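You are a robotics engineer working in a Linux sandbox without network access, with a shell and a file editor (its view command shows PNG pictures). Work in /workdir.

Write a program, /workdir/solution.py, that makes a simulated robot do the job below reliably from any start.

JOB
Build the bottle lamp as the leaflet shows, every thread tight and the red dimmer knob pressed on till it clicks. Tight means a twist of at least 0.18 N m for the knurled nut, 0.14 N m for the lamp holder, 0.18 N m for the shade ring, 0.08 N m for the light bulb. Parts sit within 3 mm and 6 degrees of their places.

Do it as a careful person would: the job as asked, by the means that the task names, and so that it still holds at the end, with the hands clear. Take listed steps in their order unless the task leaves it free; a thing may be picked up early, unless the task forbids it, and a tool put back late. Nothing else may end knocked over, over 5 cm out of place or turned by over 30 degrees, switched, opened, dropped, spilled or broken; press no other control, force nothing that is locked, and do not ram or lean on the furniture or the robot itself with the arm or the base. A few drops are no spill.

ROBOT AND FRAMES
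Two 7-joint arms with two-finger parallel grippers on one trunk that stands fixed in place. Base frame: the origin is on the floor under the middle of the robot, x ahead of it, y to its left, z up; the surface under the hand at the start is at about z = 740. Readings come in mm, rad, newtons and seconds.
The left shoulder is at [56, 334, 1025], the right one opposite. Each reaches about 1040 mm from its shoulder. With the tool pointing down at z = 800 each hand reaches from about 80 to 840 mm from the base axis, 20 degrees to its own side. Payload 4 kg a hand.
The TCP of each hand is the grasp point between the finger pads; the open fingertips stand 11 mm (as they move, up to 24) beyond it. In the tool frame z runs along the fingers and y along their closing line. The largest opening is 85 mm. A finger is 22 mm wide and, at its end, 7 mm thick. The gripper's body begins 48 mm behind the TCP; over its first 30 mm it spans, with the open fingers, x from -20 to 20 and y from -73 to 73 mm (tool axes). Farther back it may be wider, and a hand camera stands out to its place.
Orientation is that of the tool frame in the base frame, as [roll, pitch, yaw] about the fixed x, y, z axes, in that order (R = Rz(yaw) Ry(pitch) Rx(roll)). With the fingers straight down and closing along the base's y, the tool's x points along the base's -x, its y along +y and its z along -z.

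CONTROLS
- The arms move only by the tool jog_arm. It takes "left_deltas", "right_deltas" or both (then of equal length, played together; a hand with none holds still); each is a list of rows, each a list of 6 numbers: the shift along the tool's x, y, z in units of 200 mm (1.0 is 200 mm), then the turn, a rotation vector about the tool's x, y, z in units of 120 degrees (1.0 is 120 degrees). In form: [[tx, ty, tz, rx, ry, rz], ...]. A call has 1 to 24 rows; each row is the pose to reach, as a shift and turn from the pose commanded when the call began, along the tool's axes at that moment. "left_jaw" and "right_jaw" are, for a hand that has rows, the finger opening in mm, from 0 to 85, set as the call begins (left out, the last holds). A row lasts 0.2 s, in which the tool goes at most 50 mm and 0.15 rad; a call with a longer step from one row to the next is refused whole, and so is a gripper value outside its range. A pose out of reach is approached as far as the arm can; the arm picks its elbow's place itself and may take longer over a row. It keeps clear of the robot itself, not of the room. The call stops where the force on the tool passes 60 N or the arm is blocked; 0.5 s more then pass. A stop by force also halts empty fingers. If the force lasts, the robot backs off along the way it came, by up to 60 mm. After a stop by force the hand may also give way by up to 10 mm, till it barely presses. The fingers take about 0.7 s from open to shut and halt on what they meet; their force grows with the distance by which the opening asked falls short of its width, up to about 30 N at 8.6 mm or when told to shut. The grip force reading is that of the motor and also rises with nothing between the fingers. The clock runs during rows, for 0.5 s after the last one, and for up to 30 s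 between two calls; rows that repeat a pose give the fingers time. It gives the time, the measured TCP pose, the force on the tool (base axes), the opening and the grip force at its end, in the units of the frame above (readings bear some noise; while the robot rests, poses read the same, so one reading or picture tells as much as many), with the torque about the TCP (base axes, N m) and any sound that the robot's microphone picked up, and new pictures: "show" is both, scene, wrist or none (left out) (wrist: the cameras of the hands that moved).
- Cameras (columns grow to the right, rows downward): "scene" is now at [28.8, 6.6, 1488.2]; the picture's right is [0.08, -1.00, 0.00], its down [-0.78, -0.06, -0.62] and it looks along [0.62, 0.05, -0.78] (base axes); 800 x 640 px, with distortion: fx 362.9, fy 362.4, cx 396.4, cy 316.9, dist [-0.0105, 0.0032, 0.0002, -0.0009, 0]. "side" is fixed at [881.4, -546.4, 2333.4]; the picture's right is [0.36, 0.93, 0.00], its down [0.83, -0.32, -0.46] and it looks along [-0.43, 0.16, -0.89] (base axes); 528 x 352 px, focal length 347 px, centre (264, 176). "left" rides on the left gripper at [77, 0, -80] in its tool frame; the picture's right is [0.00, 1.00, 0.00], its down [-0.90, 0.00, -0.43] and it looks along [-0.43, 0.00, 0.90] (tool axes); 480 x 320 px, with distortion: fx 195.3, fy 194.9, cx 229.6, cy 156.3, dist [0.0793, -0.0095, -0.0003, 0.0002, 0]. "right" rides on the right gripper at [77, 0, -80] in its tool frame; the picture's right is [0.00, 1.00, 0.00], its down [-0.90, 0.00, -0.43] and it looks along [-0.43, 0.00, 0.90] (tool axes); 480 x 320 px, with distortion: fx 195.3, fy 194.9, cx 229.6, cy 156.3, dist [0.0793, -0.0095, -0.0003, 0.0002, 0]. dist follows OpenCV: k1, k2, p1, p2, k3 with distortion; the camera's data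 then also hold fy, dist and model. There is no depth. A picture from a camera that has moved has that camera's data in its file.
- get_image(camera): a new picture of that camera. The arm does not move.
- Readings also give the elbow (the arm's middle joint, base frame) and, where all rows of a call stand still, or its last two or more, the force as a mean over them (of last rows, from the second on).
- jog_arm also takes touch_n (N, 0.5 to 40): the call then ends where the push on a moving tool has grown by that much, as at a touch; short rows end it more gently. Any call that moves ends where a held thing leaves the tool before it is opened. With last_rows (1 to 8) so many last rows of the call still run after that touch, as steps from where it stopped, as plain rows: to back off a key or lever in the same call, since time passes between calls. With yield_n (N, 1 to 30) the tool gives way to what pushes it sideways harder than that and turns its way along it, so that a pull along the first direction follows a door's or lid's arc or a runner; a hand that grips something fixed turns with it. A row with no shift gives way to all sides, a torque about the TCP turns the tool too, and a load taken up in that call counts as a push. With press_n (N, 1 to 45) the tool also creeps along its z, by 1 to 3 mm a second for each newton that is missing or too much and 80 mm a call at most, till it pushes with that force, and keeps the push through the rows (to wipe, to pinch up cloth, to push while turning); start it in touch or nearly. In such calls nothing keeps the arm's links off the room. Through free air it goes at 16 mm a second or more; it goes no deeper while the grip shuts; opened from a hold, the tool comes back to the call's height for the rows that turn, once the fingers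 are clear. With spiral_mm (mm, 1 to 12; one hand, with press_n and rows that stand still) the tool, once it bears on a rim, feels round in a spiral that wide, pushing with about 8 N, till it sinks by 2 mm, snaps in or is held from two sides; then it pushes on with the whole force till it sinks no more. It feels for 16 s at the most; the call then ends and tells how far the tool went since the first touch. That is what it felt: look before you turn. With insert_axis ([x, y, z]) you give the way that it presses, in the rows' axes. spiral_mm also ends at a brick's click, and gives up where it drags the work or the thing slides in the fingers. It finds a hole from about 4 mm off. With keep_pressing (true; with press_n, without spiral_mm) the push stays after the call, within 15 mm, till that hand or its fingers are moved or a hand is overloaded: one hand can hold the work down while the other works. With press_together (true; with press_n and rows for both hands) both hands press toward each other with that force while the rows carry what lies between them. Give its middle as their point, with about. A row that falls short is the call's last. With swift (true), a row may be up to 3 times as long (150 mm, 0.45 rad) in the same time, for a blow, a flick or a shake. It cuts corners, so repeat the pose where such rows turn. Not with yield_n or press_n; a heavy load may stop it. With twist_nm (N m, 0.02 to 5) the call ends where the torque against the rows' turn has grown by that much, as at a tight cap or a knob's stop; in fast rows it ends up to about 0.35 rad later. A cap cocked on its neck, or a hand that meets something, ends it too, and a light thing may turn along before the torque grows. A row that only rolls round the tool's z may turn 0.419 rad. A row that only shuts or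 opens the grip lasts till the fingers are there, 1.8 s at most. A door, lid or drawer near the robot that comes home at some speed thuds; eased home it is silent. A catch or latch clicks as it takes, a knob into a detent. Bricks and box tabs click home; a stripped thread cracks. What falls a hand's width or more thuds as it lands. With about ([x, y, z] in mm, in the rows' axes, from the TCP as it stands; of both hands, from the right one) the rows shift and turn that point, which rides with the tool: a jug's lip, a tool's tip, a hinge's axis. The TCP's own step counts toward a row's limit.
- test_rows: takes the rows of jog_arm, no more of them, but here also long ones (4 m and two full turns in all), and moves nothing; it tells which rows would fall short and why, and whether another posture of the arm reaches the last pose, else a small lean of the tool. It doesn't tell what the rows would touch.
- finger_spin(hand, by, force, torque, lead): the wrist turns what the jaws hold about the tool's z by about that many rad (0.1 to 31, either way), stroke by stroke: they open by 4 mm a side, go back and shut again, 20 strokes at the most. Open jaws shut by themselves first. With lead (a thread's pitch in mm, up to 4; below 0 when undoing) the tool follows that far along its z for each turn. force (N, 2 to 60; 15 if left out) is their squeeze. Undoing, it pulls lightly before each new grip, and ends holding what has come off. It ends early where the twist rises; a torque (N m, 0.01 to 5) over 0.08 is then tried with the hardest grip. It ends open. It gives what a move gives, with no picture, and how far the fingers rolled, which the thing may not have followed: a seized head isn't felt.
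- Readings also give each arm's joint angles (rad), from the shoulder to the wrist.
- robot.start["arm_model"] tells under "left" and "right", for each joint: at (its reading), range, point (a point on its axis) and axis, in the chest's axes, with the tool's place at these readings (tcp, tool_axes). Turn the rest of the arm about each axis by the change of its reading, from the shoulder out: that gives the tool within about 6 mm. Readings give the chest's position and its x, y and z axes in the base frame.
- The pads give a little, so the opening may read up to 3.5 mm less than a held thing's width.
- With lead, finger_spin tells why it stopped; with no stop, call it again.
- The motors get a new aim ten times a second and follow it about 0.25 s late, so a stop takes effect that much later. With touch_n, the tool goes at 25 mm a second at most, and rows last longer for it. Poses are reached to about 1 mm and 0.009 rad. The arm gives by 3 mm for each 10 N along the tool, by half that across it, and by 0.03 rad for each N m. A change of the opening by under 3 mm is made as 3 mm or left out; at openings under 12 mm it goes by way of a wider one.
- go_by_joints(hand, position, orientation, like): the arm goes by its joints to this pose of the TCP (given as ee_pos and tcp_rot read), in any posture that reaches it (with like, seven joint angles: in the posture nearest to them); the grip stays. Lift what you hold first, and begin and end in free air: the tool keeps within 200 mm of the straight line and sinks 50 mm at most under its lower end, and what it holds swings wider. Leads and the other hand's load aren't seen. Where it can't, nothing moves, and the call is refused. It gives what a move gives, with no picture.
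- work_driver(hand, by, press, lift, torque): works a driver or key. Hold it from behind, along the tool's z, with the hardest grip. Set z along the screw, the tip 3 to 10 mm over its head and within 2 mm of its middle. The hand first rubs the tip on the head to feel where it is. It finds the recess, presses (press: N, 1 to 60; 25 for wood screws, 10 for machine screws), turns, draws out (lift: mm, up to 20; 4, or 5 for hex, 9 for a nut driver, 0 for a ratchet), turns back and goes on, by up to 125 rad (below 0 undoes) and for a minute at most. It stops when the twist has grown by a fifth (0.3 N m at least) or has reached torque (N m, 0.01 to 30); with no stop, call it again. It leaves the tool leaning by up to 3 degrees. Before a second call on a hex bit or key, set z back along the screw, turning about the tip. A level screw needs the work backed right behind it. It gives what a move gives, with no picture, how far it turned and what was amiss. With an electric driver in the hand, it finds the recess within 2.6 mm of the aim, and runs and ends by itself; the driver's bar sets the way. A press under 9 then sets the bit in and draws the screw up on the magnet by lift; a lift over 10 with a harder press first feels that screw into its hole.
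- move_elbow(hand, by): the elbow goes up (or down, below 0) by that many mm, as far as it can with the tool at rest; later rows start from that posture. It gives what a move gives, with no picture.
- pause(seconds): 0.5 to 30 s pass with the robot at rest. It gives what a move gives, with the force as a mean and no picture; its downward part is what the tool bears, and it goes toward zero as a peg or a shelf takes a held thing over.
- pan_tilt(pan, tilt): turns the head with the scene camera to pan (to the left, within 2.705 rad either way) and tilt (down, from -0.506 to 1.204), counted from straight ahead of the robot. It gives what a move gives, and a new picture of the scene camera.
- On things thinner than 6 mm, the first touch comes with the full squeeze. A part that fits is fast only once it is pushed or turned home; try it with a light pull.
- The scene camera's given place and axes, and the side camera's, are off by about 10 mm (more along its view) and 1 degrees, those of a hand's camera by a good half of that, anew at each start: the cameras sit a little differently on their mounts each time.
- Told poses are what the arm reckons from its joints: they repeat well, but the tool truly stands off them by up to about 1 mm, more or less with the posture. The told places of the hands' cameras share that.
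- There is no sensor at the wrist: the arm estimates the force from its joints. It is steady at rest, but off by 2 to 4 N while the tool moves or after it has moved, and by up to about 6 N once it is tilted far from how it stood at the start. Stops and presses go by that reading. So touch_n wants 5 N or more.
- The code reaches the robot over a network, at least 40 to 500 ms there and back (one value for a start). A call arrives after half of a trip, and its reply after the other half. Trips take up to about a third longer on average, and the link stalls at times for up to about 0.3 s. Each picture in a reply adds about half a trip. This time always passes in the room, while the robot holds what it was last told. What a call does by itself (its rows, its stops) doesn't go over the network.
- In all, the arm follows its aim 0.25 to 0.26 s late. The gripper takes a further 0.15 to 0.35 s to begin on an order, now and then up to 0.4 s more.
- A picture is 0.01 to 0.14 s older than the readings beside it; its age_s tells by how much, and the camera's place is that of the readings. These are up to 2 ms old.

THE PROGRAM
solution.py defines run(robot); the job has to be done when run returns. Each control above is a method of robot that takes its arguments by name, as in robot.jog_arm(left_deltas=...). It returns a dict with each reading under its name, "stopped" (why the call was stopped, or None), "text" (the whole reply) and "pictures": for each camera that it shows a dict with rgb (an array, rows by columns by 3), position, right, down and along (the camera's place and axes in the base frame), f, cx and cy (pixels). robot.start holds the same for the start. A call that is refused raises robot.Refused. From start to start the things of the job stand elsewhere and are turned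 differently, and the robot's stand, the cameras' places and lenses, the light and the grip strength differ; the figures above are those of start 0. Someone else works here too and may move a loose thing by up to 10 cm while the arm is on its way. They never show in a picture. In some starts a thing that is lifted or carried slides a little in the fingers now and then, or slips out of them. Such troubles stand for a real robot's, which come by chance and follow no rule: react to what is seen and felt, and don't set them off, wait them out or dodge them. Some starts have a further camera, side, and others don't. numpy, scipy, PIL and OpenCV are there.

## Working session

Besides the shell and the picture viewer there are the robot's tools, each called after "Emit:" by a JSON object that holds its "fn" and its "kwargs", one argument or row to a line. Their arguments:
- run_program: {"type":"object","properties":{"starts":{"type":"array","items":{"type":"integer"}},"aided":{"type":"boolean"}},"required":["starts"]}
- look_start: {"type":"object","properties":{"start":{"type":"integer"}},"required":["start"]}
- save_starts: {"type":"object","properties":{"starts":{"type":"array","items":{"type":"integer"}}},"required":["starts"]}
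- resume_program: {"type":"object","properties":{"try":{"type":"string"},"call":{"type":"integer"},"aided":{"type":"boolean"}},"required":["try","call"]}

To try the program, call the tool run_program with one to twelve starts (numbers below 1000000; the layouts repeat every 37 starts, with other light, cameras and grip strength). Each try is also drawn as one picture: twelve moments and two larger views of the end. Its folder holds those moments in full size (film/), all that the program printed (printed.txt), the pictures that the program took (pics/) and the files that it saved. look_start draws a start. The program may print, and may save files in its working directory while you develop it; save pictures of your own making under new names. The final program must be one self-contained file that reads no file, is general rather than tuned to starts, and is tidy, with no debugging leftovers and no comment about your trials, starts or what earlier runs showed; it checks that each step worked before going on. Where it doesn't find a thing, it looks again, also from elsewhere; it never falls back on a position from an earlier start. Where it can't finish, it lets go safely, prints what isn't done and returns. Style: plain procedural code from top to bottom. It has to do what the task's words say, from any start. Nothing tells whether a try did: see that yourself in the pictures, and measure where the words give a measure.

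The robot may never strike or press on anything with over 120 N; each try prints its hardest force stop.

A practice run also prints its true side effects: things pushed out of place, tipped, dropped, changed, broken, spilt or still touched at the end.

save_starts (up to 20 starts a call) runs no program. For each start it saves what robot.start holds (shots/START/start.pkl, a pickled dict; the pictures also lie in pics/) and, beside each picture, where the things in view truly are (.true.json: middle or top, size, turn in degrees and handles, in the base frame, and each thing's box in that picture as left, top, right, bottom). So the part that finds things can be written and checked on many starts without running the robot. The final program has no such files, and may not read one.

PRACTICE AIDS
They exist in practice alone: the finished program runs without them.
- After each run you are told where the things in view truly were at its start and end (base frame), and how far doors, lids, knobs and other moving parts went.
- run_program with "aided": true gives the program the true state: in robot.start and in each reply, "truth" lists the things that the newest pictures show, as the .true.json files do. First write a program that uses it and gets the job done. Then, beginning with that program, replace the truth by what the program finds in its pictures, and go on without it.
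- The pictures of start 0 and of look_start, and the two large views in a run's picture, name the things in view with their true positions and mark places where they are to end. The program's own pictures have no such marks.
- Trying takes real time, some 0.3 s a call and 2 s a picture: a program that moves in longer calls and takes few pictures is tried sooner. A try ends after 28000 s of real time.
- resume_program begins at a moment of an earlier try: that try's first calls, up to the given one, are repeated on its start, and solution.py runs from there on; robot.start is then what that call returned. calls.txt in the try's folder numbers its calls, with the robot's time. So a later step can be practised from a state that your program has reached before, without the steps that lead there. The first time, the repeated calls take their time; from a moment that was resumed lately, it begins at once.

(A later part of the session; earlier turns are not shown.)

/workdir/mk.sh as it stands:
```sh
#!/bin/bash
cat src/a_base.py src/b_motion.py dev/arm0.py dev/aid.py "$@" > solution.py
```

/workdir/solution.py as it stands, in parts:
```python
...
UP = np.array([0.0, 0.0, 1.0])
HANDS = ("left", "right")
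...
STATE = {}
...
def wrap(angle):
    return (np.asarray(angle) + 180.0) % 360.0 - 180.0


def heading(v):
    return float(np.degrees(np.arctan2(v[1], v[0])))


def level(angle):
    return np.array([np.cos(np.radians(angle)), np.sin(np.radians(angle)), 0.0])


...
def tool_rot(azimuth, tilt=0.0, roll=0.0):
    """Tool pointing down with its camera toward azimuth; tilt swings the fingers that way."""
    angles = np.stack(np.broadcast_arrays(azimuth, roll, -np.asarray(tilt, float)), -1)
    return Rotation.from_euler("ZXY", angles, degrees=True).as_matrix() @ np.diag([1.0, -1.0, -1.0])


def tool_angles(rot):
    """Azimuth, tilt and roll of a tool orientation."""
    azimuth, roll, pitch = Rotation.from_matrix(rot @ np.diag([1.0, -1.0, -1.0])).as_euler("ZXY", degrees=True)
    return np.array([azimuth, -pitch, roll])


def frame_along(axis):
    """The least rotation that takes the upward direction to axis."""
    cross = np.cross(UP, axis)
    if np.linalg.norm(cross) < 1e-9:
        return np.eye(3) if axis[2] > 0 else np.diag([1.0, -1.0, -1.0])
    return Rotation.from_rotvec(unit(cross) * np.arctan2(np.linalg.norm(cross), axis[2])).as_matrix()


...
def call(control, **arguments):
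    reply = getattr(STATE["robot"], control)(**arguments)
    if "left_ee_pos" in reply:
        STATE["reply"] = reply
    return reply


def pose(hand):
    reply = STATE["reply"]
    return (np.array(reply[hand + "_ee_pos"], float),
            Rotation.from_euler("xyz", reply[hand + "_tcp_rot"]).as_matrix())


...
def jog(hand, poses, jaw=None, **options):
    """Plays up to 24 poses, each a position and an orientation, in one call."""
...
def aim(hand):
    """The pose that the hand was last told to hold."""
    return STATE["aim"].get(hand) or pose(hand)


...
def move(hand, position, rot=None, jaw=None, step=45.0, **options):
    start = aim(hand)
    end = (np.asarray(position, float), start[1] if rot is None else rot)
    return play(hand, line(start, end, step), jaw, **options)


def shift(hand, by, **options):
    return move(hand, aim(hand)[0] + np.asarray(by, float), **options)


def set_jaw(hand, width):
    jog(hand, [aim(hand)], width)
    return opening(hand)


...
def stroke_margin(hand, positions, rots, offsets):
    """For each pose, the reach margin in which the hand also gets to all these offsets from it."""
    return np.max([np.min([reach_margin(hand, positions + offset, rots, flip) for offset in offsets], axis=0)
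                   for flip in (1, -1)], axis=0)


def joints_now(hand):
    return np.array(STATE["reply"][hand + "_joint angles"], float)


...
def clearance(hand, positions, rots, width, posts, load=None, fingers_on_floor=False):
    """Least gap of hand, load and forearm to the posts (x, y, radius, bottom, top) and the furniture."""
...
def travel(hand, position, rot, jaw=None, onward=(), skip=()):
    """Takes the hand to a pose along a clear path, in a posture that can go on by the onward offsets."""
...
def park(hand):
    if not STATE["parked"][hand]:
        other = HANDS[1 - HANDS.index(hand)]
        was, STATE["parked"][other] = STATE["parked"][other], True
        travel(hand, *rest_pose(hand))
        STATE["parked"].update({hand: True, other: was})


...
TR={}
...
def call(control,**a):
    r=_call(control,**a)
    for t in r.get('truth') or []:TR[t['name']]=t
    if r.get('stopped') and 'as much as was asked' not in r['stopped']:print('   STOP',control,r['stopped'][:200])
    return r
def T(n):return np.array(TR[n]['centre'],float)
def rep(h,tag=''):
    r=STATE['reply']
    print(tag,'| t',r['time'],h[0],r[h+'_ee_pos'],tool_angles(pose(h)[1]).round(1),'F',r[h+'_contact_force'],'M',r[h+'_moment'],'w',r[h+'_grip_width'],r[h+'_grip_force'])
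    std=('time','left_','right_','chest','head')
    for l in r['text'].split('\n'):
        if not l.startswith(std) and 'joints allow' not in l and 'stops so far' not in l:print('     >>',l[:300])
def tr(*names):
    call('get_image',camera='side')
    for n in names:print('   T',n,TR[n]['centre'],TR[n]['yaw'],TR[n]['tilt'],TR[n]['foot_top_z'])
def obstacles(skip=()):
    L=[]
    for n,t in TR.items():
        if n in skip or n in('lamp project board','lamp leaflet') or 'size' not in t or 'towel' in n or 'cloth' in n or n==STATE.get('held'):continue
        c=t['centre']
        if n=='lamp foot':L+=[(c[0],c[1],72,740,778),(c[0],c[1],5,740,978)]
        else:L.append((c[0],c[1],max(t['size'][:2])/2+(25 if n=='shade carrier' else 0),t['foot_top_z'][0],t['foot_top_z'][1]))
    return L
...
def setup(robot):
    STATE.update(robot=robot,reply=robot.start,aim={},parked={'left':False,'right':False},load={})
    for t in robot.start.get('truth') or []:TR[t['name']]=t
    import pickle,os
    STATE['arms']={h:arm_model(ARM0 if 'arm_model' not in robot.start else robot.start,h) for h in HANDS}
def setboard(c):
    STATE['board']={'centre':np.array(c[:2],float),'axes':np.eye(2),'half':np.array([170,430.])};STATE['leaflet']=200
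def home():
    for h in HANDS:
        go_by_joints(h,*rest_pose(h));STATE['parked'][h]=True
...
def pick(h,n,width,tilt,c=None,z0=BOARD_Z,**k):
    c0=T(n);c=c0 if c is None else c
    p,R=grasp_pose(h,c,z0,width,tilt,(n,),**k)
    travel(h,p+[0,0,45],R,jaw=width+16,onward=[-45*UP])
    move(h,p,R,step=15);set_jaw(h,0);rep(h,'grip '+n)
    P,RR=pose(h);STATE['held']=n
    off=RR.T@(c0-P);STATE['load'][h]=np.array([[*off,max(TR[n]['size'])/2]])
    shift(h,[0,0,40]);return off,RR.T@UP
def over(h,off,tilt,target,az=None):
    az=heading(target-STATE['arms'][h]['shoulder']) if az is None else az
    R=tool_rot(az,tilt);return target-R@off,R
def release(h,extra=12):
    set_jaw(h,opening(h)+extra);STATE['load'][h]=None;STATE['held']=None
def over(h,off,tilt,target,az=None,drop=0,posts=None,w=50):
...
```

View /workdir/tmp/a.png

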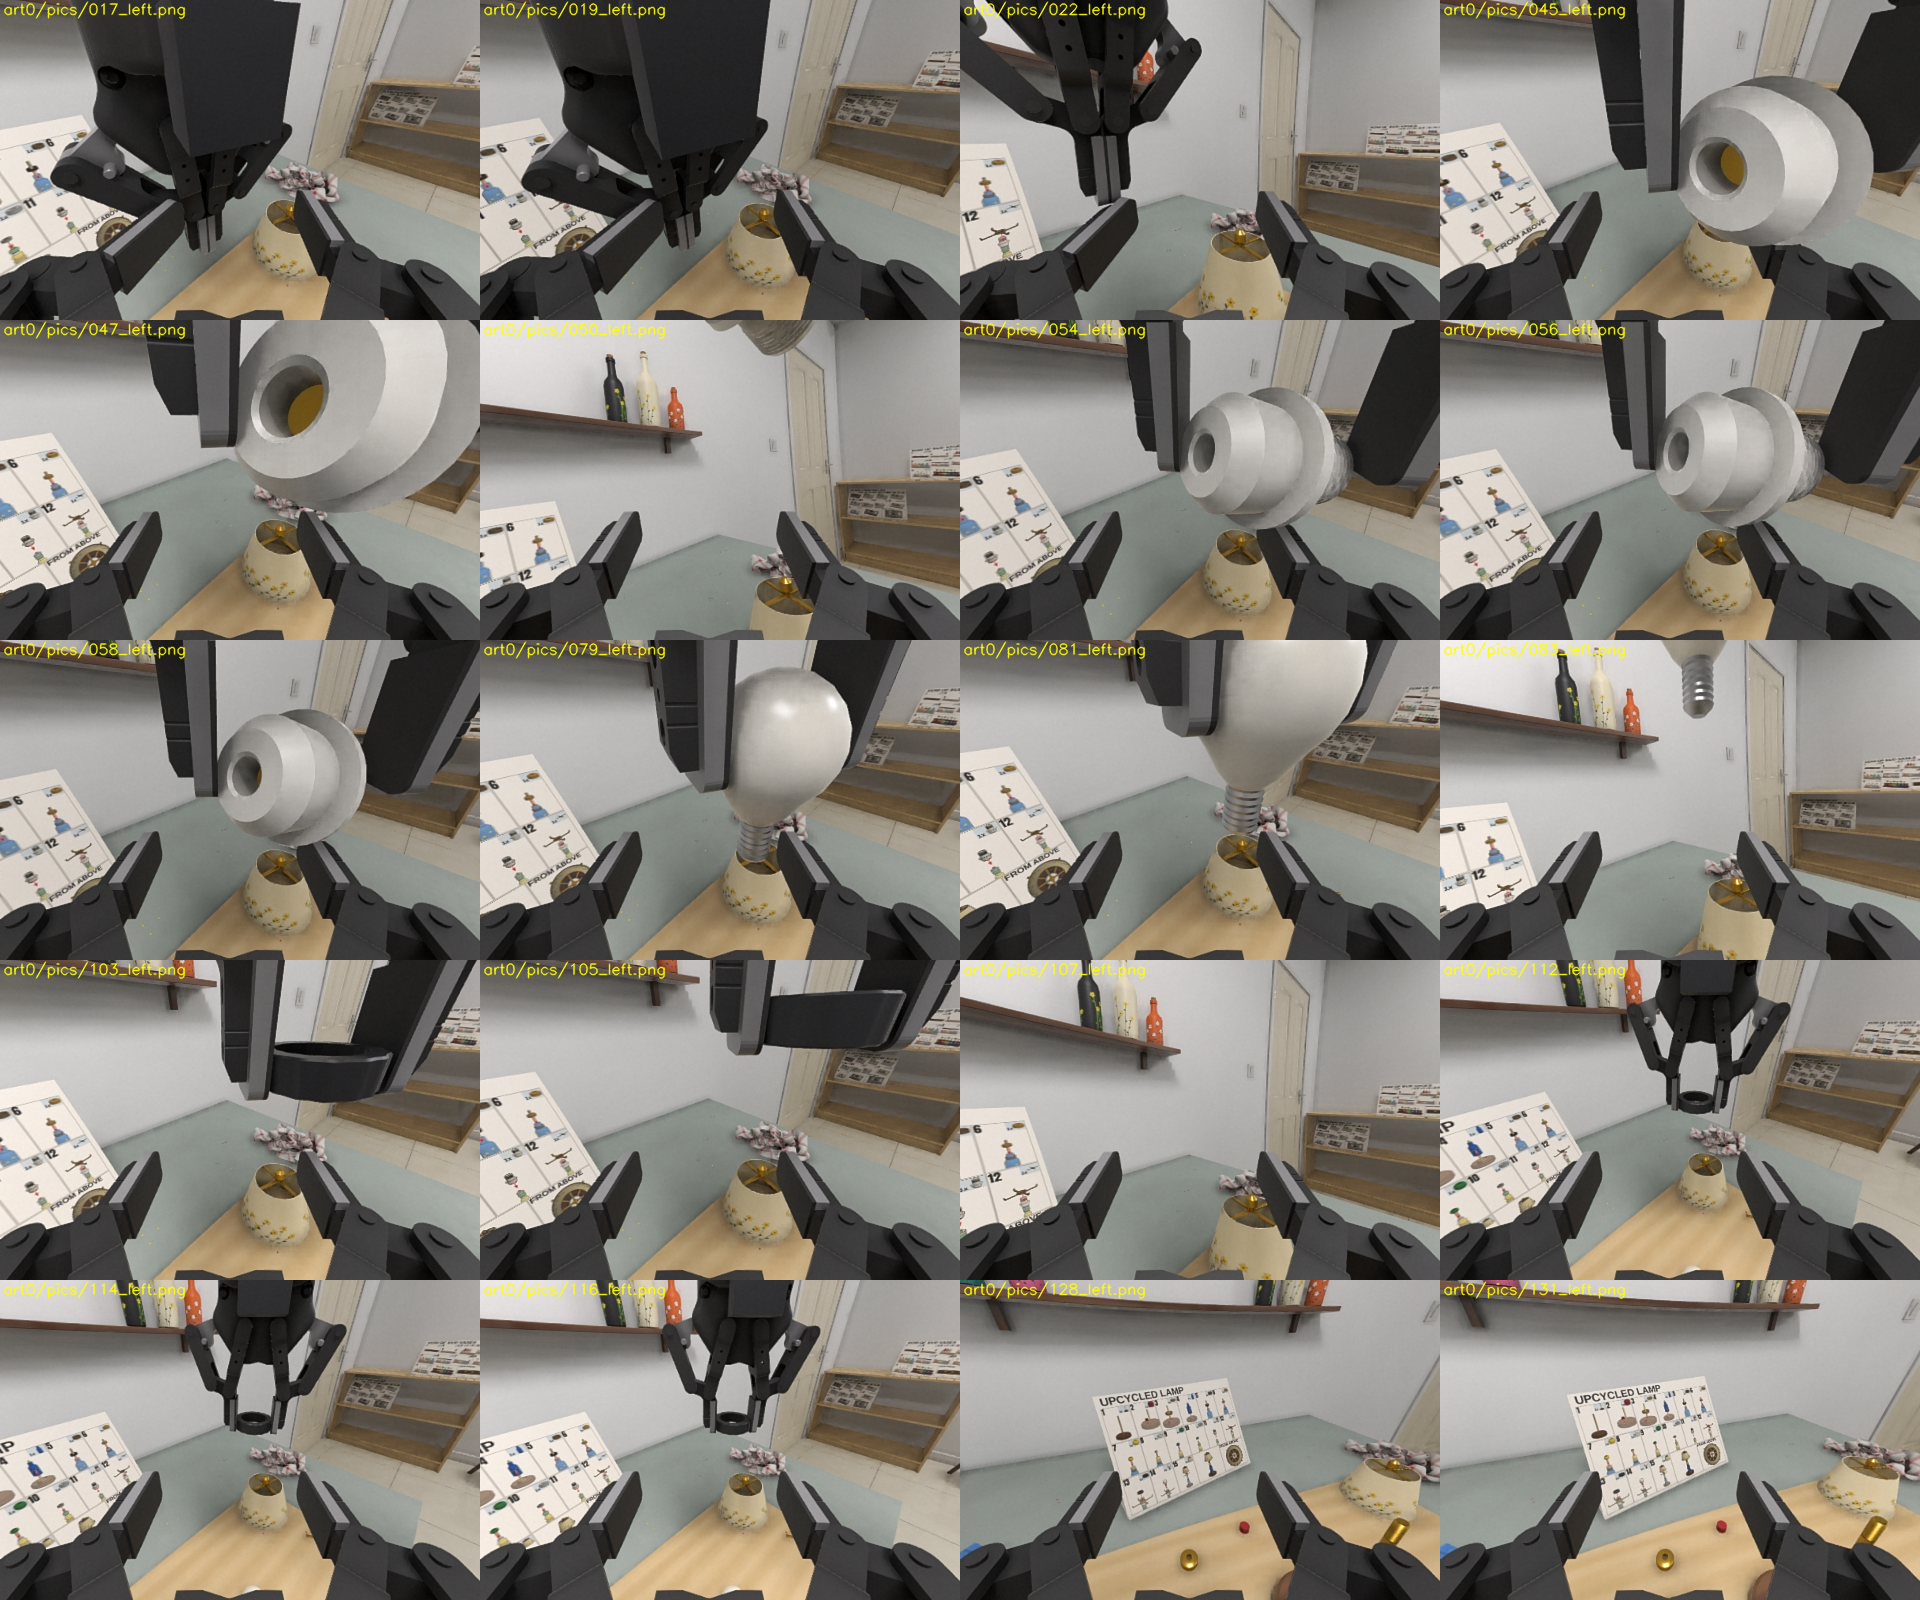

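View /workdir/tmp/b.png

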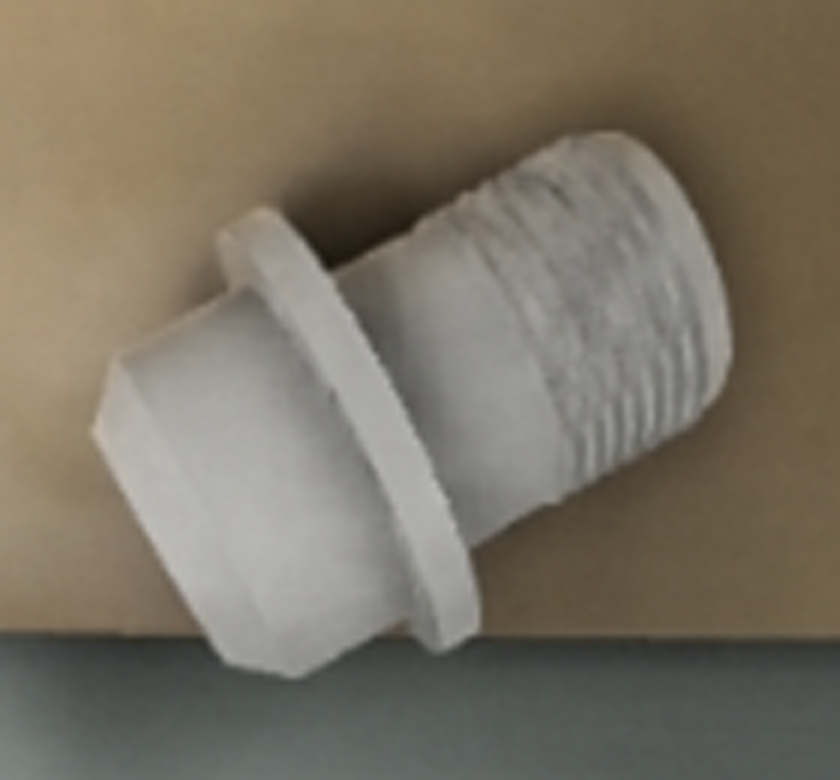

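```bash
cd /workdir && cat > dev/exp5.py <<'EOF'
PROF={'lamp holder':np.array([(0,10.5),(4,15),(17.5,15),(17.5,21),(21.5,21),(21.5,13.5),(34,13.5),(34,14),(52,14)],float),
      'light bulb':np.array([(0,3),(2.5,5.5),(19,5.5),(19,7),(40,19),(48,21),(56,19.4),(63,14.7),(69,3)],float)}
def proj(p,P):
    P=np.atleast_2d(P)-np.asarray(p['position']);z=P@np.asarray(p['along']);x=P@np.asarray(p['right'])/z;y=P@np.asarray(p['down'])/z
    k=1+p['dist'][0]*(x*x+y*y)+p['dist'][1]*(x*x+y*y)**2
    return np.stack([p['f']*x*k+p['cx'],p['fy']*y*k+p['cy']],1)
def lying_axis(h,n):
    tr(n);c=T(n);out=heading(c-STATE['arms'][h]['shoulder'])
    R=tool_rot(out,25);travel(h,c+[0,0,240]-R@[77,0,-80],R,jaw=85)
    pic=call('get_image',camera=h)['pictures'][h];c=T(n);tilt=np.radians(TR[n]['tilt'])
    im=pic['rgb'].astype(float);m=((im.max(2)-im.min(2))/(im.max(2)+1)<0.17)&(im.mean(2)>70)
    u=proj(pic,c)[0].astype(int);m=m[u[1]-55:u[1]+55,u[0]-55:u[0]+55].astype(np.float32)*2-1
    best=None;pr=PROF[n];t=np.linspace(0,2*np.pi,24)
    for az in range(0,360,2):
        ax=level(az)*np.sin(tilt)+UP*np.cos(tilt);F=frame_along(ax);tm=np.zeros((90,90),np.uint8)
        rings=[proj(pic,c+ax*(z-pr[-1,0]/2)+r*(np.outer(np.cos(t),F[:,0])+np.outer(np.sin(t),F[:,1])))-u+45 for z,r in pr]
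        for a,b in zip(rings,rings[1:]):cv2.fillConvexPoly(tm,cv2.convexHull((np.vstack([a,b])*16).astype(np.int32)),1,shift=4)
        s=cv2.matchTemplate(m,tm.astype(np.float32),cv2.TM_CCORR).max()
        if best is None or s>best[0]:best=(s,ax,tm.sum(),az)
    print(n,'axis',best,c);return c,best[1]
def pick_lying(h,n,zgrip,w,tilt,depth):
    c,ax=lying_axis(h,n);L=PROF[n][-1,0];g=c+ax*(zgrip-L/2)
    best=None
    for t in (tilt,tilt-15,tilt-30,0,-20):
      for R in(tool_rot(heading(-ax),t),tool_rot(heading(ax),-t)):
        p=g-R[:,2]*depth
        rm=stroke_margin(h,p[None],R[None],[0*UP,45*UP])[0];cl=clearance(h,p[None],R[None],w+14,obstacles((n,)))[0]
        s=min(cl,3)*3+min(rm,0.1)*300+t*0.3+(3 if R[:,0]@UP>0 else 0)
        if best is None or s>best[0]:best=(s,p,R,cl,rm,t)
    s,p,R,cl,rm,t=best;print('grasp',p,tool_angles(R),cl,rm)
    travel(h,p+[0,0,45],R,jaw=w+20,onward=[-45*UP]);call('get_image',camera=h)
    move(h,p,R,step=10,touch_n=8);set_jaw(h,0);rep(h,'grip '+n);tr(n)
    P,RR=pose(h);STATE['held']=n;off=RR.T@(T(n)-P);STATE['load'][h]=np.array([[*off,L/2]])
    shift(h,[0,0,40]);call('get_image',camera=h);tr(n)
    return off,RR.T@ax
def upright_over(h,off,axt,target,drop=30):
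    R0=frame_along(axt).T;best=None
    for a in range(0,360,10):
        R=Rotation.from_euler('z',a,degrees=True).as_matrix()@R0;p=target-R@off
        rm=stroke_margin(h,p[None],R[None],[0*UP,-drop*UP,-drop*UP-R[:,2]*50])[0]
        if best is None or rm>best[0]:best=(rm,p,R)
    return best[1],best[2]
def seat(h,n,depth,press=8):
    R=aim(h)[1];shift(h,[0,0,-depth],step=4,touch_n=5);rep(h,n+' touch');tr(n,'lamp foot')
    jog(h,[aim(h)]*3,press_n=press,spiral_mm=3,insert_axis=(R.T@-UP).tolist());rep(h,'spiral');tr(n,'lamp foot')
def tight(h,n,lead,torque,by=12.5,calls=12):
    for k in range(calls):
        r=call('finger_spin',hand=h,by=by,lead=lead,torque=torque);rep(h,'spin '+n);print(joints_now(h));tr(n,'lamp foot')
        if r['stopped']:break
    STATE['aim'][h]=None;STATE['load'][h]=None;STATE['held']=None
    call('get_image',camera='scene');shift(h,[0,0,50]);call('get_image',camera=h)
def regrasp(h,n,z,w):
    f=T('lamp foot');tr(n);c=T(n);p=np.array([c[0],c[1],z]);R=tool_rot(heading(p-STATE['arms'][h]['shoulder']),0)
    travel(h,p+[0,0,60],R,jaw=w+16,onward=[-60*UP]);call('get_image',camera=h);move(h,p,R,step=12,touch_n=6);rep(h,'at '+n)
def retry(fn,*a):
    for k in range(2):
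        try:return fn(*a)
        except StepFailed as e:
            print('FAILED',e)
            for h in HANDS:STATE['load'][h]=None
            STATE['held']=None
def stack(h,n,w,tilt,zc):
    tr(n);c=T(n);hh=TR[n]['size'][2]
    if zc:c[2]=zc
    off,ax=pick(h,n,w,tilt,c);f=T('lamp foot');drop=210 if tilt>50 or zc else 100
    p,R=over(h,off,tilt,np.array([f[0],f[1],978+hh/2+12]),drop=drop,posts=[]);travel(h,p,R,onward=[-drop*UP]);call('get_image',camera=h)
    shift(h,(T('lamp foot')-T(n))*[1,1,0]+[0,0,-8]);shift(h,[0,0,-22],step=5,touch_n=6);rep(h,n+' enter')
    if n=='knurled nut':return tight(h,n,1.0,0.27)
    if STATE['reply']['stopped']:
        jog(h,[aim(h)]*3,press_n=8,spiral_mm=4,insert_axis=(R.T@-UP).tolist());rep(h,'spiral')
    shift(h,[0,0,-drop-20],step=10,touch_n=7);rep(h,n+' down');tr(n)
    release(h);shift(h,-R[:,2]*45);tr(n,'lamp foot')
def holder(h):
    n='lamp holder';off,axt=pick_lying(h,n,39,28,50,10);f=T('lamp foot')
    p,R=upright_over(h,off,axt,np.array([f[0],f[1],978+26+12]));travel(h,p,R,onward=[-30*UP]);call('get_image',camera=h);tr(n)
    shift(h,(T('lamp foot')-T(n))*[1,1,0]+[0,0,-8]);seat(h,n,20)
    release(h);shift(h,-R[:,2]*45);call('get_image',camera=h);tr(n)
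    regrasp(h,n,T(n)[2]+26-2,28);tight(h,n,1.0,0.21)
def carrier(h):
    n='shade carrier';tr(n);c=T(n);y=TR[n]['yaw'];out=heading(c-STATE['arms'][h]['shoulder'])
    az=min((y+45+90*k for k in range(4)),key=lambda a:abs(wrap(a-out)))
    off,ax=pick(h,n,41,0,c,azs=[az]);STATE['load'][h]=np.array([[*(off+[a,b,0]),12] for a in(-55,55) for b in(-55,55)]);call('get_image',camera=h)
    H=T('lamp holder');p,R=over(h,off,0,H+[0,0,26+6+12],posts=[]);travel(h,p,R);call('get_image',camera=h);tr(n)
    shift(h,(T('lamp holder')-T(n))*[1,1,0]+[0,0,-8]);shift(h,[0,0,-50],step=5,touch_n=6);rep(h,'carrier down');tr(n)
    release(h);shift(h,[0,0,50]);call('get_image',camera=h);tr(n)
def ring(h):
    n='shade ring';tr(n);off,ax=pick(h,n,40,0)
    H=T('lamp holder');p,R=over(h,off,0,H+[0,0,26+6+12],posts=[]);travel(h,p,R);call('get_image',camera=h);tr(n)
    shift(h,(T('lamp holder')-T(n))*[1,1,0]+[0,0,-8]);seat(h,n,30);tight(h,n,2.0,0.27)
def bulb(h):
    n='light bulb';off,axt=pick_lying(h,n,48,42,50,8);H=T('lamp holder')
    p,R=upright_over(h,off,axt,H+[0,0,26+34.5+12]);travel(h,p,R,onward=[-30*UP]);call('get_image',camera=h);tr(n)
    shift(h,(T('lamp holder')-T(n))*[1,1,0]+[0,0,-8]);seat(h,n,30)
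    release(h);shift(h,-R[:,2]*45);call('get_image',camera=h);tr(n)
    regrasp(h,n,T(n)[2]+13.5+8,42);tight(h,n,2.0,0.12,by=6.3)
def shade(h):
    n='lamp shade';tr(n);c=T(n);c[2]=858
    off,ax=pick(h,n,18,20,c,z0=848);call('get_image',camera=h);H=T('lamp holder')
    STATE['load'][h]=np.array([[*(off+ax*-20),80]])
    p,R=over(h,off,20,np.array([H[0],H[1],T('light bulb')[2]+35+58+15]),drop=100,posts=[]);travel(h,p,R,onward=[-100*UP]);call('get_image',camera=h);tr(n)
    shift(h,(T('lamp holder')-T(n))*[1,1,0]+[0,0,-8]);shift(h,[0,0,-130],step=8,touch_n=5);rep(h,'shade down');tr(n)
    release(h);shift(h,[0,0,30]);call('get_image',camera=h);tr(n,'shade carrier')
def run(robot):
    setup(robot);setboard(T('lamp project board'));home()
    if abs(T('lamp foot')[0]-492)<2:
      for a in(('brass foot cup',60,56,None),('drilled bottle',26,30,858),('twine collar',37,30,None),('brass neck cap',33,30,None),('yellow wooden bead',32,30,None),('white spacer',22,30,None),('green wooden bead',27,30,None),('knurled nut',27,0,None)):
        retry(stack,'left',*a)
      retry(holder,'right')
    else:
      for fn in(holder,carrier,ring,bulb,shade):retry(fn,'right')
    park('right')
EOF
./mk.sh dev/exp5.py; python -c "
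exec(open('solution.py').read())"
```

```text
(no output)
```

Emit:
{"fn": "run_program", "kwargs": {
  "starts": [29,18,22],
  "aided": true
}}

```text
start 29: the program crashed; ended at 0 s after 0 calls; force stops 0; side effects: none; picture: runs/016_start29/film.png
truly, at the start (base frame, mm): lamp foot middle [492.0, -28.0, 863.0], turned -90.0 degrees; brass foot cup middle [486.0, 165.0, 755.0], turned -123.0 degrees; drilled bottle middle [569.0, 116.0, 809.0], turned -178.0 degrees; twine collar middle [573.0, 282.0, 756.0], turned 32.0 degrees; brass neck cap middle [441.0, 378.0, 755.0], turned 11.0 degrees; yellow wooden bead middle [312.0, 271.0, 760.0], turned 151.0 degrees; white spacer middle [367.0, 284.0, 754.0], turned -165.0 degrees; green wooden bead middle [568.0, 343.0, 758.0], turned -141.0 degrees; shade carrier middle [344.0, -326.0, 755.0], turned -99.0 degrees; lamp shade middle [599.0, -435.0, 805.0], turned -153.0 degrees; knurled nut middle [468.0, 270.0, 754.0], turned 106.0 degrees; lamp holder middle [565.0, -210.0, 768.0], turned 103.0 degrees; shade ring middle [296.0, -139.0, 753.0], turned -83.0 degrees; light bulb middle [405.0, -132.0, 765.0], turned 156.0 degrees; dimmer knob middle [593.0, -5.0, 757.0], turned 17.0 degrees; lamp leaflet middle [794.0, 148.0, 873.0], turned -100.0 degrees
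truly, at the end (base frame, mm): lamp foot middle [492.0, -28.0, 863.0], turned -90.0 degrees; brass foot cup middle [486.0, 165.0, 755.0], turned -123.0 degrees; drilled bottle middle [569.0, 116.0, 809.0], turned -178.0 degrees; twine collar middle [573.0, 282.0, 756.0], turned 32.0 degrees; brass neck cap middle [441.0, 378.0, 755.0], turned 11.0 degrees; yellow wooden bead middle [312.0, 271.0, 760.0], turned 151.0 degrees; white spacer middle [367.0, 284.0, 754.0], turned -165.0 degrees; green wooden bead middle [568.0, 343.0, 758.0], turned -141.0 degrees; shade carrier middle [344.0, -326.0, 755.0], turned -99.0 degrees; lamp shade middle [599.0, -435.0, 805.0], turned -153.0 degrees; knurled nut middle [468.0, 270.0, 754.0], turned 106.0 degrees; lamp holder middle [565.0, -210.0, 768.0], turned 103.0 degrees; shade ring middle [296.0, -139.0, 753.0], turned -83.0 degrees; light bulb middle [405.0, -132.0, 765.0], turned 156.0 degrees; dimmer knob middle [593.0, -5.0, 757.0], turned 17.0 degrees; lamp leaflet middle [794.0, 148.0, 873.0], turned -100.0 degrees
Traceback (most recent call last):
  File "solution.py", line 591, in run
    setup(robot);setboard(T('lamp project board'));home()
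                          ~^^^^^^^^^^^^^^^^^^^^^^
  File "solution.py", line 413, in T
    def T(n):return np.array(TR[n]['centre'],float)
                             ~~^^^
KeyError: 'lamp project board'

start 18: the program ran to its end; ended at 505 s after 130 calls; force stops 0; side effects: none; picture: runs/016_start18/film.png
truly, at the start (base frame, mm): lamp foot middle [486.0, 49.0, 863.0], turned -180.0 degrees; brass foot cup middle [531.0, 414.0, 755.0], turned 178.0 degrees; drilled bottle middle [457.0, 452.0, 809.0], turned -178.0 degrees; twine collar middle [365.0, 428.0, 756.0], turned 138.0 degrees; brass neck cap middle [527.0, 486.0, 755.0], turned 33.0 degrees; yellow wooden bead middle [346.0, 221.0, 760.0], turned -31.0 degrees; white spacer middle [563.0, 291.0, 754.0], turned 146.0 degrees; green wooden bead middle [416.0, 361.0, 758.0], turned -74.0 degrees; shade carrier middle [372.0, -284.0, 755.0], turned 35.0 degrees; lamp shade middle [613.0, -318.0, 805.0], turned 101.0 degrees; knurled nut middle [326.0, 315.0, 754.0], turned -138.0 degrees; lamp holder middle [365.0, 15.0, 768.0], turned -57.0 degrees; shade ring middle [583.0, -126.0, 755.0], turned -135.0 degrees; light bulb middle [385.0, -140.0, 765.0], turned -128.0 degrees; dimmer knob middle [528.0, -90.0, 757.0], turned -162.0 degrees; lamp project board middle [467.0, 72.0, 752.0], turned -90.0 degrees
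truly, at the end (base frame, mm): lamp foot middle [487.0, 49.0, 863.0], turned -180.0 degrees; brass foot cup middle [531.0, 414.0, 755.0], turned 178.0 degrees; drilled bottle middle [457.0, 452.0, 809.0], turned -178.0 degrees; twine collar middle [365.0, 429.0, 756.0], turned 138.0 degrees; brass neck cap middle [527.0, 486.0, 755.0], turned 33.0 degrees; yellow wooden bead middle [346.0, 222.0, 760.0], turned -31.0 degrees; white spacer middle [563.0, 292.0, 754.0], turned 146.0 degrees; green wooden bead middle [416.0, 361.0, 758.0], turned -74.0 degrees; shade carrier middle [488.0, 50.0, 999.0], turned 83.0 degrees; lamp shade middle [487.0, 49.0, 1053.0], turned 140.0 degrees; knurled nut middle [326.0, 315.0, 754.0], turned -138.0 degrees; lamp holder middle [487.0, 49.0, 996.0], turned -46.0 degrees; shade ring middle [487.0, 49.0, 1007.0], turned -128.0 degrees; light bulb middle [487.0, 49.0, 1037.0], turned 124.0 degrees; dimmer knob middle [528.0, -90.0, 757.0], turned -162.0 degrees; checked tea towel middle [661.0, -511.0, 761.0], its own corners [[789.0, -499.0, 742.0], [668.0, -439.0, 742.0], [607.0, -571.0, 741.0], [648.0, -572.0, 742.0]], 17% lying open
0 0 [1011.0, 1080.0]
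   T lamp foot [487.0, 49.0, 863.0] -180.0 0 [749.0, 978.0]
spiral | t 358.9 r [487.2, 41.9, 1062.9] [-91.2 -72.4  -0.2] F [-2.7, -3.3, 10.1] M [-0.02, -0.14, -0.29] w 41.1 32.8
     >> the right tool went since the first touch: [0.9, 0.3, -0.1]
   T light bulb [487.0, 49.0, 1046.0] 116.0 0 [1011.0, 1080.0]
   T lamp foot [487.0, 49.0, 863.0] -179.0 0 [749.0, 978.0]
   T light bulb [487.0, 49.0, 1046.0] 116.0 0 [1011.0, 1080.0]
   T light bulb [487.0, 49.0, 1046.0] 116.0 0 [1011.0, 1080.0]
at light bulb | t 371.1 r [487.4, 48.7, 1067.2] [41.8 -0.1  0.2] F [0.0, -0.9, 0.7] M [0.2, 0.08, 0.04] w 58.5 0.0
spin light bulb | t 405.0 r [487.2, 48.5, 1065.3] [41.  -0.   0.7] F [0.3, -1.2, 0.1] M [0.33, 0.15, 0.07] w 60.3 0.1
     >> fingers rolled: 6.301
     >> strokes: 4
[ 0.66  0.66 -0.14  0.85  0.07  1.63 -0.05]
   T light bulb [487.0, 49.0, 1043.0] 115.0 0 [1008.0, 1077.0]
   T lamp foot [487.0, 49.0, 863.0] -179.0 0 [749.0, 978.0]
spin light bulb | t 441.0 r [487.6, 48.7, 1064.0] [39.9 -0.2  0.8] F [0.1, -1.6, 0.8] M [0.31, 0.13, 0.05] w 60.3 0.1
     >> fingers rolled: 6.301
     >> strokes: 4
[ 0.65  0.67 -0.15  0.85  0.08  1.63 -0.07]
   T light bulb [487.0, 49.0, 1040.0] 115.0 0 [1005.0, 1074.0]
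   T lamp foot [487.0, 49.0, 863.0] -179.0 0 [749.0, 978.0]
   STOP finger_spin the twist at the wrist rose to the torque asked for
spin light bulb | t 475.2 r [487.7, 48.6, 1062.0] [-70.9  -0.8  -0.4] F [-2.4, -0.2, 0.9] M [0.05, -0.35, -0.04] w 60.3 0.1
     >> fingers rolled: 5.445
     >> strokes: 4
     >> stopped: the twist at the wrist rose to the torque asked for
[ 0.81  0.66  0.23  0.87 -0.16  1.62 -1.87]
   T light bulb [487.0, 49.0, 1037.0] 124.0 0 [1003.0, 1072.0]
   T lamp foot [487.0, 49.0, 863.0] -180.0 0 [749.0, 978.0]
   T lamp shade [613.0, -318.0, 805.0] 101.0 6 [737.0, 873.0]
grip lamp shade | t 483.4 r [608.8, -317.5, 874.7] [ 0.4 20.2  0. ] F [0.7, -0.6, 0.9] M [0.06, 0.17, 0.03] w 17.9 32.5
   T lamp shade [488.0, 52.0, 1145.0] 141.0 2 [1083.0, 1207.0]
shade down | t 494.1 r [482.6, 43.9, 1123.7] [40.  20.7  0.1] F [-2.6, -0.6, 0.8] M [0.04, -0.26, -0.08] w 17.7 32.6
     >> stopped in row 12 (right hand): the force on the tool changed by as much as was asked; the commanded pose now lies on the row's line, as far along as the tool got
   T lamp shade [487.0, 49.0, 1054.0] 141.0 1 [994.0, 1114.0]
   T lamp shade [487.0, 49.0, 1053.0] 140.0 0 [995.0, 1111.0]
   T shade carrier [488.0, 50.0, 999.0] 83.0 0 [992.0, 1005.0]

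start 22: the program ran to its end; ended at 388 s after 110 calls; force stops 0; side effects: none; picture: runs/016_start22/film.png
truly, at the start (base frame, mm): lamp foot middle [504.0, 55.0, 863.0], turned 175.0 degrees; brass foot cup middle [619.0, 220.0, 755.0], turned -40.0 degrees; drilled bottle middle [619.0, 461.0, 809.0], turned 11.0 degrees; twine collar middle [527.0, 349.0, 756.0], turned -84.0 degrees; brass neck cap middle [454.0, 401.0, 755.0], turned 7.0 degrees; yellow wooden bead middle [532.0, 447.0, 760.0], turned 45.0 degrees; white spacer middle [341.0, 271.0, 750.0], turned -87.0 degrees; green wooden bead middle [580.0, 376.0, 758.0], turned 25.0 degrees; shade carrier middle [466.0, -286.0, 755.0], turned 37.0 degrees; lamp shade middle [677.0, -314.0, 805.0], turned -160.0 degrees; knurled nut middle [385.0, 396.0, 754.0], turned -135.0 degrees; lamp holder middle [576.0, -160.0, 768.0], turned -131.0 degrees; shade ring middle [353.0, 140.0, 755.0], turned 68.0 degrees; light bulb middle [653.0, 120.0, 765.0], turned 111.0 degrees; dimmer knob middle [635.0, -20.0, 757.0], turned -154.0 degrees; lamp project board middle [522.0, 72.0, 752.0], turned -90.0 degrees
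truly, at the end (base frame, mm): lamp foot middle [449.0, 12.0, 863.0], turned 172.0 degrees; brass foot cup middle [619.0, 220.0, 755.0], turned -40.0 degrees; drilled bottle middle [619.0, 461.0, 809.0], turned 12.0 degrees; twine collar middle [527.0, 349.0, 756.0], turned -84.0 degrees; brass neck cap middle [454.0, 401.0, 755.0], turned 7.0 degrees; yellow wooden bead middle [532.0, 447.0, 760.0], turned 45.0 degrees; white spacer middle [341.0, 271.0, 750.0], turned -87.0 degrees; green wooden bead middle [580.0, 376.0, 758.0], turned 25.0 degrees; shade carrier middle [449.0, 12.0, 999.0], turned 126.0 degrees; lamp shade middle [621.0, -9.0, 802.0], turned -102.0 degrees; knurled nut middle [385.0, 396.0, 754.0], turned -135.0 degrees; lamp holder middle [449.0, 12.0, 996.0], turned -47.0 degrees; shade ring middle [449.0, 12.0, 1007.0], turned 85.0 degrees; light bulb middle [655.0, 121.0, 765.0], turned 87.0 degrees; dimmer knob middle [670.0, -23.0, 757.0], turned 173.0 degrees; checked tea towel middle [711.0, -511.0, 761.0], its own corners [[838.0, -500.0, 742.0], [718.0, -440.0, 742.0], [657.0, -571.0, 741.0], [698.0, -572.0, 742.0]], 17% lying open
 [749.0, 978.0]
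spin shade ring | t 298.7 r [505.2, 55.0, 1027.6] [44.1 -0.  -0.4] F [-2.0, 1.1, -1.0] M [-0.18, -0.38, -0.04] w 58.8 0.0
     >> fingers rolled: 12.497
     >> strokes: 6
[ 0.65  0.72 -0.17  0.88  0.12  1.55 -0.01]
   T shade ring [505.0, 55.0, 1009.0] 57.0 0 [1003.0, 1015.0]
   T lamp foot [505.0, 55.0, 863.0] 176.0 0 [749.0, 978.0]
   STOP finger_spin the twist at the wrist rose to the torque asked for
spin shade ring | t 343.1 r [505.4, 55.2, 1026.0] [22.6 -0.  -0.3] F [-0.2, -0.1, -0.2] M [0.1, -0.05, -0.02] w 57.6 0.0
     >> fingers rolled: 6.336
     >> strokes: 5
     >> stopped: the twist at the wrist rose to the torque asked for
[ 0.68  0.72 -0.09  0.88  0.07  1.55 -0.35]
   T shade ring [505.0, 55.0, 1007.0] 39.0 0 [1001.0, 1013.0]
   T lamp foot [505.0, 55.0, 863.0] 176.0 0 [749.0, 978.0]
   T light bulb [655.0, 121.0, 765.0] 87.0 72 [732.0, 799.0]
   STOP jog_arm stopped in row 5 (right hand): the arm was blocked (hand on something outside); the commanded pose is now the measured one
FAILED the right hand was stopped on its way
   T light bulb [655.0, 121.0, 765.0] 87.0 72 [732.0, 799.0]
   STOP jog_arm stopped in row 2 (right hand): the arm was blocked (hand on something outside); the commanded pose is now the measured one
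FAILED the right hand was stopped on its way
   T lamp shade [677.0, -314.0, 805.0] -160.0 6 [737.0, 873.0]
grip lamp shade | t 357.9 r [670.6, -315.6, 876.0] [ 0.3 20.1  0.1] F [-1.8, -0.5, 0.8] M [-0.04, -0.27, 0.0] w 18.0 38.6
   STOP go_by_joints stopped (right hand): the held thing left the tool; the commanded pose is now the measured one
   STOP jog_arm stopped in row 1 (right hand): the held thing left the tool; the commanded pose is now the measured one
FAILED the right hand was stopped on its way
   T lamp shade [562.0, 4.0, 830.0] -96.0 24 [737.0, 923.0]
grip lamp shade | t 372.6 r [556.4, 1.9, 878.4] [60.4 20.4  0.6] F [-5.1, 1.3, 4.4] M [0.46, 0.21, -0.12] w 6.5 38.1
   T lamp shade [523.0, -14.0, 895.0] -127.0 15 [813.0, 976.0]
shade down | t 379.4 r [499.4, 133.9, 921.0] [10.  19.7 -0.7] F [-1.2, -2.0, -0.4] M [0.0, -0.22, 0.02] w 4.3 35.7
     >> stopped in row 2 (right hand): the force on the tool changed by as much as was asked; the commanded pose now lies on the row's line, as far along as the tool got
   T lamp shade [514.0, 85.0, 892.0] -127.0 15 [809.0, 974.0]
   T lamp shade [623.0, -3.0, 802.0] -102.0 105 [715.0, 889.0]
   T shade carrier [511.0, 192.0, 996.0] 25.0 32 [950.0, 1043.0]
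```

```bash
cd /workdir; ls -l --time-style=full-iso runs/01[678]*/{solution.py,printed.txt} | cut -c30-
```

```text
4 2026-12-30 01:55:32.951510683 +0000 runs/016_start18/printed.txt
6 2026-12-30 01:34:12.616318380 +0000 runs/016_start18/solution.py
3 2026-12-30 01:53:27.695504695 +0000 runs/016_start22/printed.txt
6 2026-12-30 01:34:15.654166847 +0000 runs/016_start22/solution.py
4 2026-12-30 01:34:16.071449641 +0000 runs/016_start29/printed.txt
6 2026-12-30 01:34:15.240580971 +0000 runs/016_start29/solution.py
```

```bash
cd /workdir && cut -c1-200 runs/016_start18/printed.txt | grep -v 'as much as was asked\|lamp foot\|strokes\|^\[' | head -90
```

```text
   T lamp holder [365.0, 15.0, 768.0] -57.0 104 [733.0, 804.0]
lamp holder axis (np.float32(1165.0), array([ 0.92,  0.3 , -0.24]), np.uint64(1179), 18) [365.  15. 768.]
grasp [377.    18.9  774.86] [-162.   -0.    0.] 3.797070264816284 0.12724785642424008
grip lamp holder | t 27.9 r [376.7, 18.5, 774.7] [-161.9    0.1    0. ] F [-0.4, 1.2, -0.7] M [-0.08, 0.03, 0.04] w 27.3 32.9
   T lamp holder [364.0, 15.0, 768.0] -58.0 103 [733.0, 803.0]
   T lamp holder [365.0, 15.0, 808.0] -58.0 103 [773.0, 843.0]
   T lamp holder [487.0, 48.0, 1016.0] -48.0 1 [990.0, 1042.0]
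lamp holder touch | t 40.9 r [485.8, 39.4, 1011.5] [ -89.9 -104.1   -0.1] F [-0.6, -1.6, 0.5] M [0.1, -0.21, -0.19] w 27.3 32.8
   T lamp holder [486.0, 49.0, 1001.0] -47.0 0 [975.0, 1027.0]
spiral | t 58.5 r [486.7, 39.2, 1011.5] [ -90.2 -104.3   -0. ] F [-2.7, -2.4, 7.3] M [0.14, -0.06, -0.26] w 27.3 33.1
     >> the right tool went since the first touch: [0.8, 0.0, 0.0]
   T lamp holder [486.0, 49.0, 1001.0] -48.0 0 [975.0, 1027.0]
   T lamp holder [486.0, 49.0, 1001.0] -48.0 0 [975.0, 1027.0]
   T lamp holder [486.0, 49.0, 1001.0] -48.0 0 [975.0, 1027.0]
at lamp holder | t 71.7 r [485.8, 49.5, 1025.3] [41.7 -0.  -0. ] F [1.3, -0.5, 0.7] M [0.02, 0.18, 0.04] w 43.9 0.1
spin lamp holder | t 131.3 r [486.7, 48.7, 1022.0] [45.3  0.4  0.3] F [-0.8, -0.7, -2.2] M [0.16, -0.14, 0.15] w 42.1 0.0
     >> fingers rolled: 12.497
   T lamp holder [486.0, 49.0, 998.0] -44.0 0 [972.0, 1024.0]
   STOP finger_spin the twist at the wrist rose to the torque asked for
spin lamp holder | t 162.6 r [486.5, 48.3, 1020.4] [-74.3  -0.8   0.7] F [-0.1, -1.6, 0.3] M [0.3, 0.04, -0.01] w 42.1 0.0
     >> fingers rolled: 5.62
     >> stopped: the twist at the wrist rose to the torque asked for
   T lamp holder [487.0, 49.0, 996.0] -44.0 0 [970.0, 1022.0]
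   T shade carrier [372.0, -284.0, 755.0] 35.0 0 [749.0, 762.0]
grip shade carrier | t 170.6 r [371.7, -283.9, 774.3] [-10.1   0.1   0. ] F [0.4, -1.1, 6.0] M [-0.52, 0.25, -0.13] w 40.3 32.1
   T shade carrier [487.0, 49.0, 1040.0] 85.0 0 [1033.0, 1047.0]
carrier down | t 179.0 r [486.3, 48.8, 1017.5] [40.  -0.2 -0.1] F [-1.1, -1.9, 4.0] M [0.28, -0.04, 0.0] w 40.3 32.5
   T shade carrier [487.0, 49.0, 999.0] 85.0 0 [992.0, 1005.0]
   T shade carrier [487.0, 49.0, 999.0] 85.0 0 [992.0, 1005.0]
   T shade ring [583.0, -126.0, 755.0] -135.0 0 [749.0, 761.0]
grip shade ring | t 188.4 r [583.6, -125.5, 772.6] [20.   0.1  0.3] F [-1.3, 0.2, 0.1] M [-0.01, -0.11, 0.07] w 39.5 32.1
   T shade ring [487.0, 49.0, 1040.0] -115.0 0 [1034.0, 1046.0]
shade ring touch | t 197.2 r [487.2, 49.2, 1030.7] [39.9  0.1  0.1] F [-1.2, -0.2, 2.8] M [0.1, -0.06, 0.04] w 39.5 32.2
   T shade ring [487.0, 49.0, 1013.0] -115.0 0 [1007.0, 1019.0]
spiral | t 214.7 r [487.1, 50.9, 1031.3] [38.5  0.5 -0.2] F [-0.3, -7.0, 8.4] M [0.03, 0.11, -0.03] w 39.5 32.8
     >> the right tool went since the first touch: [-0.1, 1.5, 0.5]
   T shade ring [487.0, 50.0, 1014.0] -118.0 0 [1007.0, 1020.0]
spin shade ring | t 276.4 r [486.6, 48.6, 1028.9] [43.5  0.7  0.6] F [0.0, 0.4, 0.7] M [-0.01, 0.09, -0.03] w 58.5 0.1
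     >> fingers rolled: 12.497
   T shade ring [487.0, 49.0, 1009.0] -113.0 0 [1003.0, 1015.0]
   STOP finger_spin the twist at the wrist rose to the torque asked for
spin shade ring | t 319.6 r [486.8, 48.9, 1027.6] [30.4  0.8  0.6] F [1.5, -2.2, 0.6] M [0.37, 0.21, 0.11] w 59.5 0.0
     >> fingers rolled: 6.336
     >> stopped: the twist at the wrist rose to the torque asked for
   T shade ring [487.0, 49.0, 1007.0] -128.0 0 [1001.0, 1013.0]
   T light bulb [385.0, -140.0, 765.0] -128.0 72 [728.0, 803.0]
light bulb axis (np.float32(1162.0), array([-0.94,  0.13,  0.31]), np.uint64(1204), 172) [ 385. -140.  765.]
grasp [ 372.29 -138.21  777.17] [-8. -0.  0.] 8.587231397628784 0.2764153934625947
grip light bulb | t 331.2 r [371.2, -138.2, 777.7] [-8.2 -0.2  0.1] F [-0.4, 0.7, 0.4] M [0.0, -0.03, 0.16] w 41.1 32.5
   T light bulb [386.0, -140.0, 765.0] -128.0 72 [728.0, 803.0]
   T light bulb [385.0, -139.0, 804.0] -128.0 72 [766.0, 841.0]
   T light bulb [487.0, 49.0, 1068.0] 117.0 2 [1033.0, 1103.0]
light bulb touch | t 341.5 r [486.5, 41.7, 1063.1] [-90.6 -72.2  -0.6] F [-0.9, -1.7, 2.3] M [0.06, -0.06, -0.27] w 41.1 33.1
   T light bulb [487.0, 49.0, 1046.0] 117.0 0 [1011.0, 1080.0]
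spiral | t 358.9 r [487.2, 41.9, 1062.9] [-91.2 -72.4  -0.2] F [-2.7, -3.3, 10.1] M [-0.02, -0.14, -0.29] w 41.1 32.8
     >> the right tool went since the first touch: [0.9, 0.3, -0.1]
   T light bulb [487.0, 49.0, 1046.0] 116.0 0 [1011.0, 1080.0]
   T light bulb [487.0, 49.0, 1046.0] 116.0 0 [1011.0, 1080.0]
   T light bulb [487.0, 49.0, 1046.0] 116.0 0 [1011.0, 1080.0]
at light bulb | t 371.1 r [487.4, 48.7, 1067.2] [41.8 -0.1  0.2] F [0.0, -0.9, 0.7] M [0.2, 0.08, 0.04] w 58.5 0.0
spin light bulb | t 405.0 r [487.2, 48.5, 1065.3] [41.  -0.   0.7] F [0.3, -1.2, 0.1] M [0.33, 0.15, 0.07] w 60.3 0.1
     >> fingers rolled: 6.301
   T light bulb [487.0, 49.0, 1043.0] 115.0 0 [1008.0, 1077.0]
spin light bulb | t 441.0 r [487.6, 48.7, 1064.0] [39.9 -0.2  0.8] F [0.1, -1.6, 0.8] M [0.31, 0.13, 0.05] w 60.3 0.1
     >> fingers rolled: 6.301
   T light bulb [487.0, 49.0, 1040.0] 115.0 0 [1005.0, 1074.0]
   STOP finger_spin the twist at the wrist rose to the torque asked for
spin light bulb | t 475.2 r [487.7, 48.6, 1062.0] [-70.9  -0.8  -0.4] F [-2.4, -0.2, 0.9] M [0.05, -0.35, -0.04] w 60.3 0.1
     >> fingers rolled: 5.445
     >> stopped: the twist at the wrist rose to the torque asked for
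   T light bulb [487.0, 49.0, 1037.0] 124.0 0 [1003.0, 1072.0]
   T lamp shade [613.0, -318.0, 805.0] 101.0 6 [737.0, 873.0]
grip lamp shade | t 483.4 r [608.8, -317.5, 874.7] [ 0.4 20.2  0. ] F [0.7, -0.6, 0.9] M [0.06, 0.17, 0.03] w 17.9 32.5
   T lamp shade [488.0, 52.0, 1145.0] 141.0 2 [1083.0, 1207.0]
shade down | t 494.1 r [482.6, 43.9, 1123.7] [40.  20.7  0.1] F [-2.6, -0.6, 0.8] M [0.04, -0.26, -0.08] w 17.7 32.6
   T lamp shade [487.0, 49.0, 1054.0] 141.0 1 [994.0, 1114.0]
   T lamp shade [487.0, 49.0, 1053.0] 140.0 0 [995.0, 1111.0]
   T shade carrier [488.0, 50.0, 999.0] 83.0 0 [992.0, 1005.0]
```

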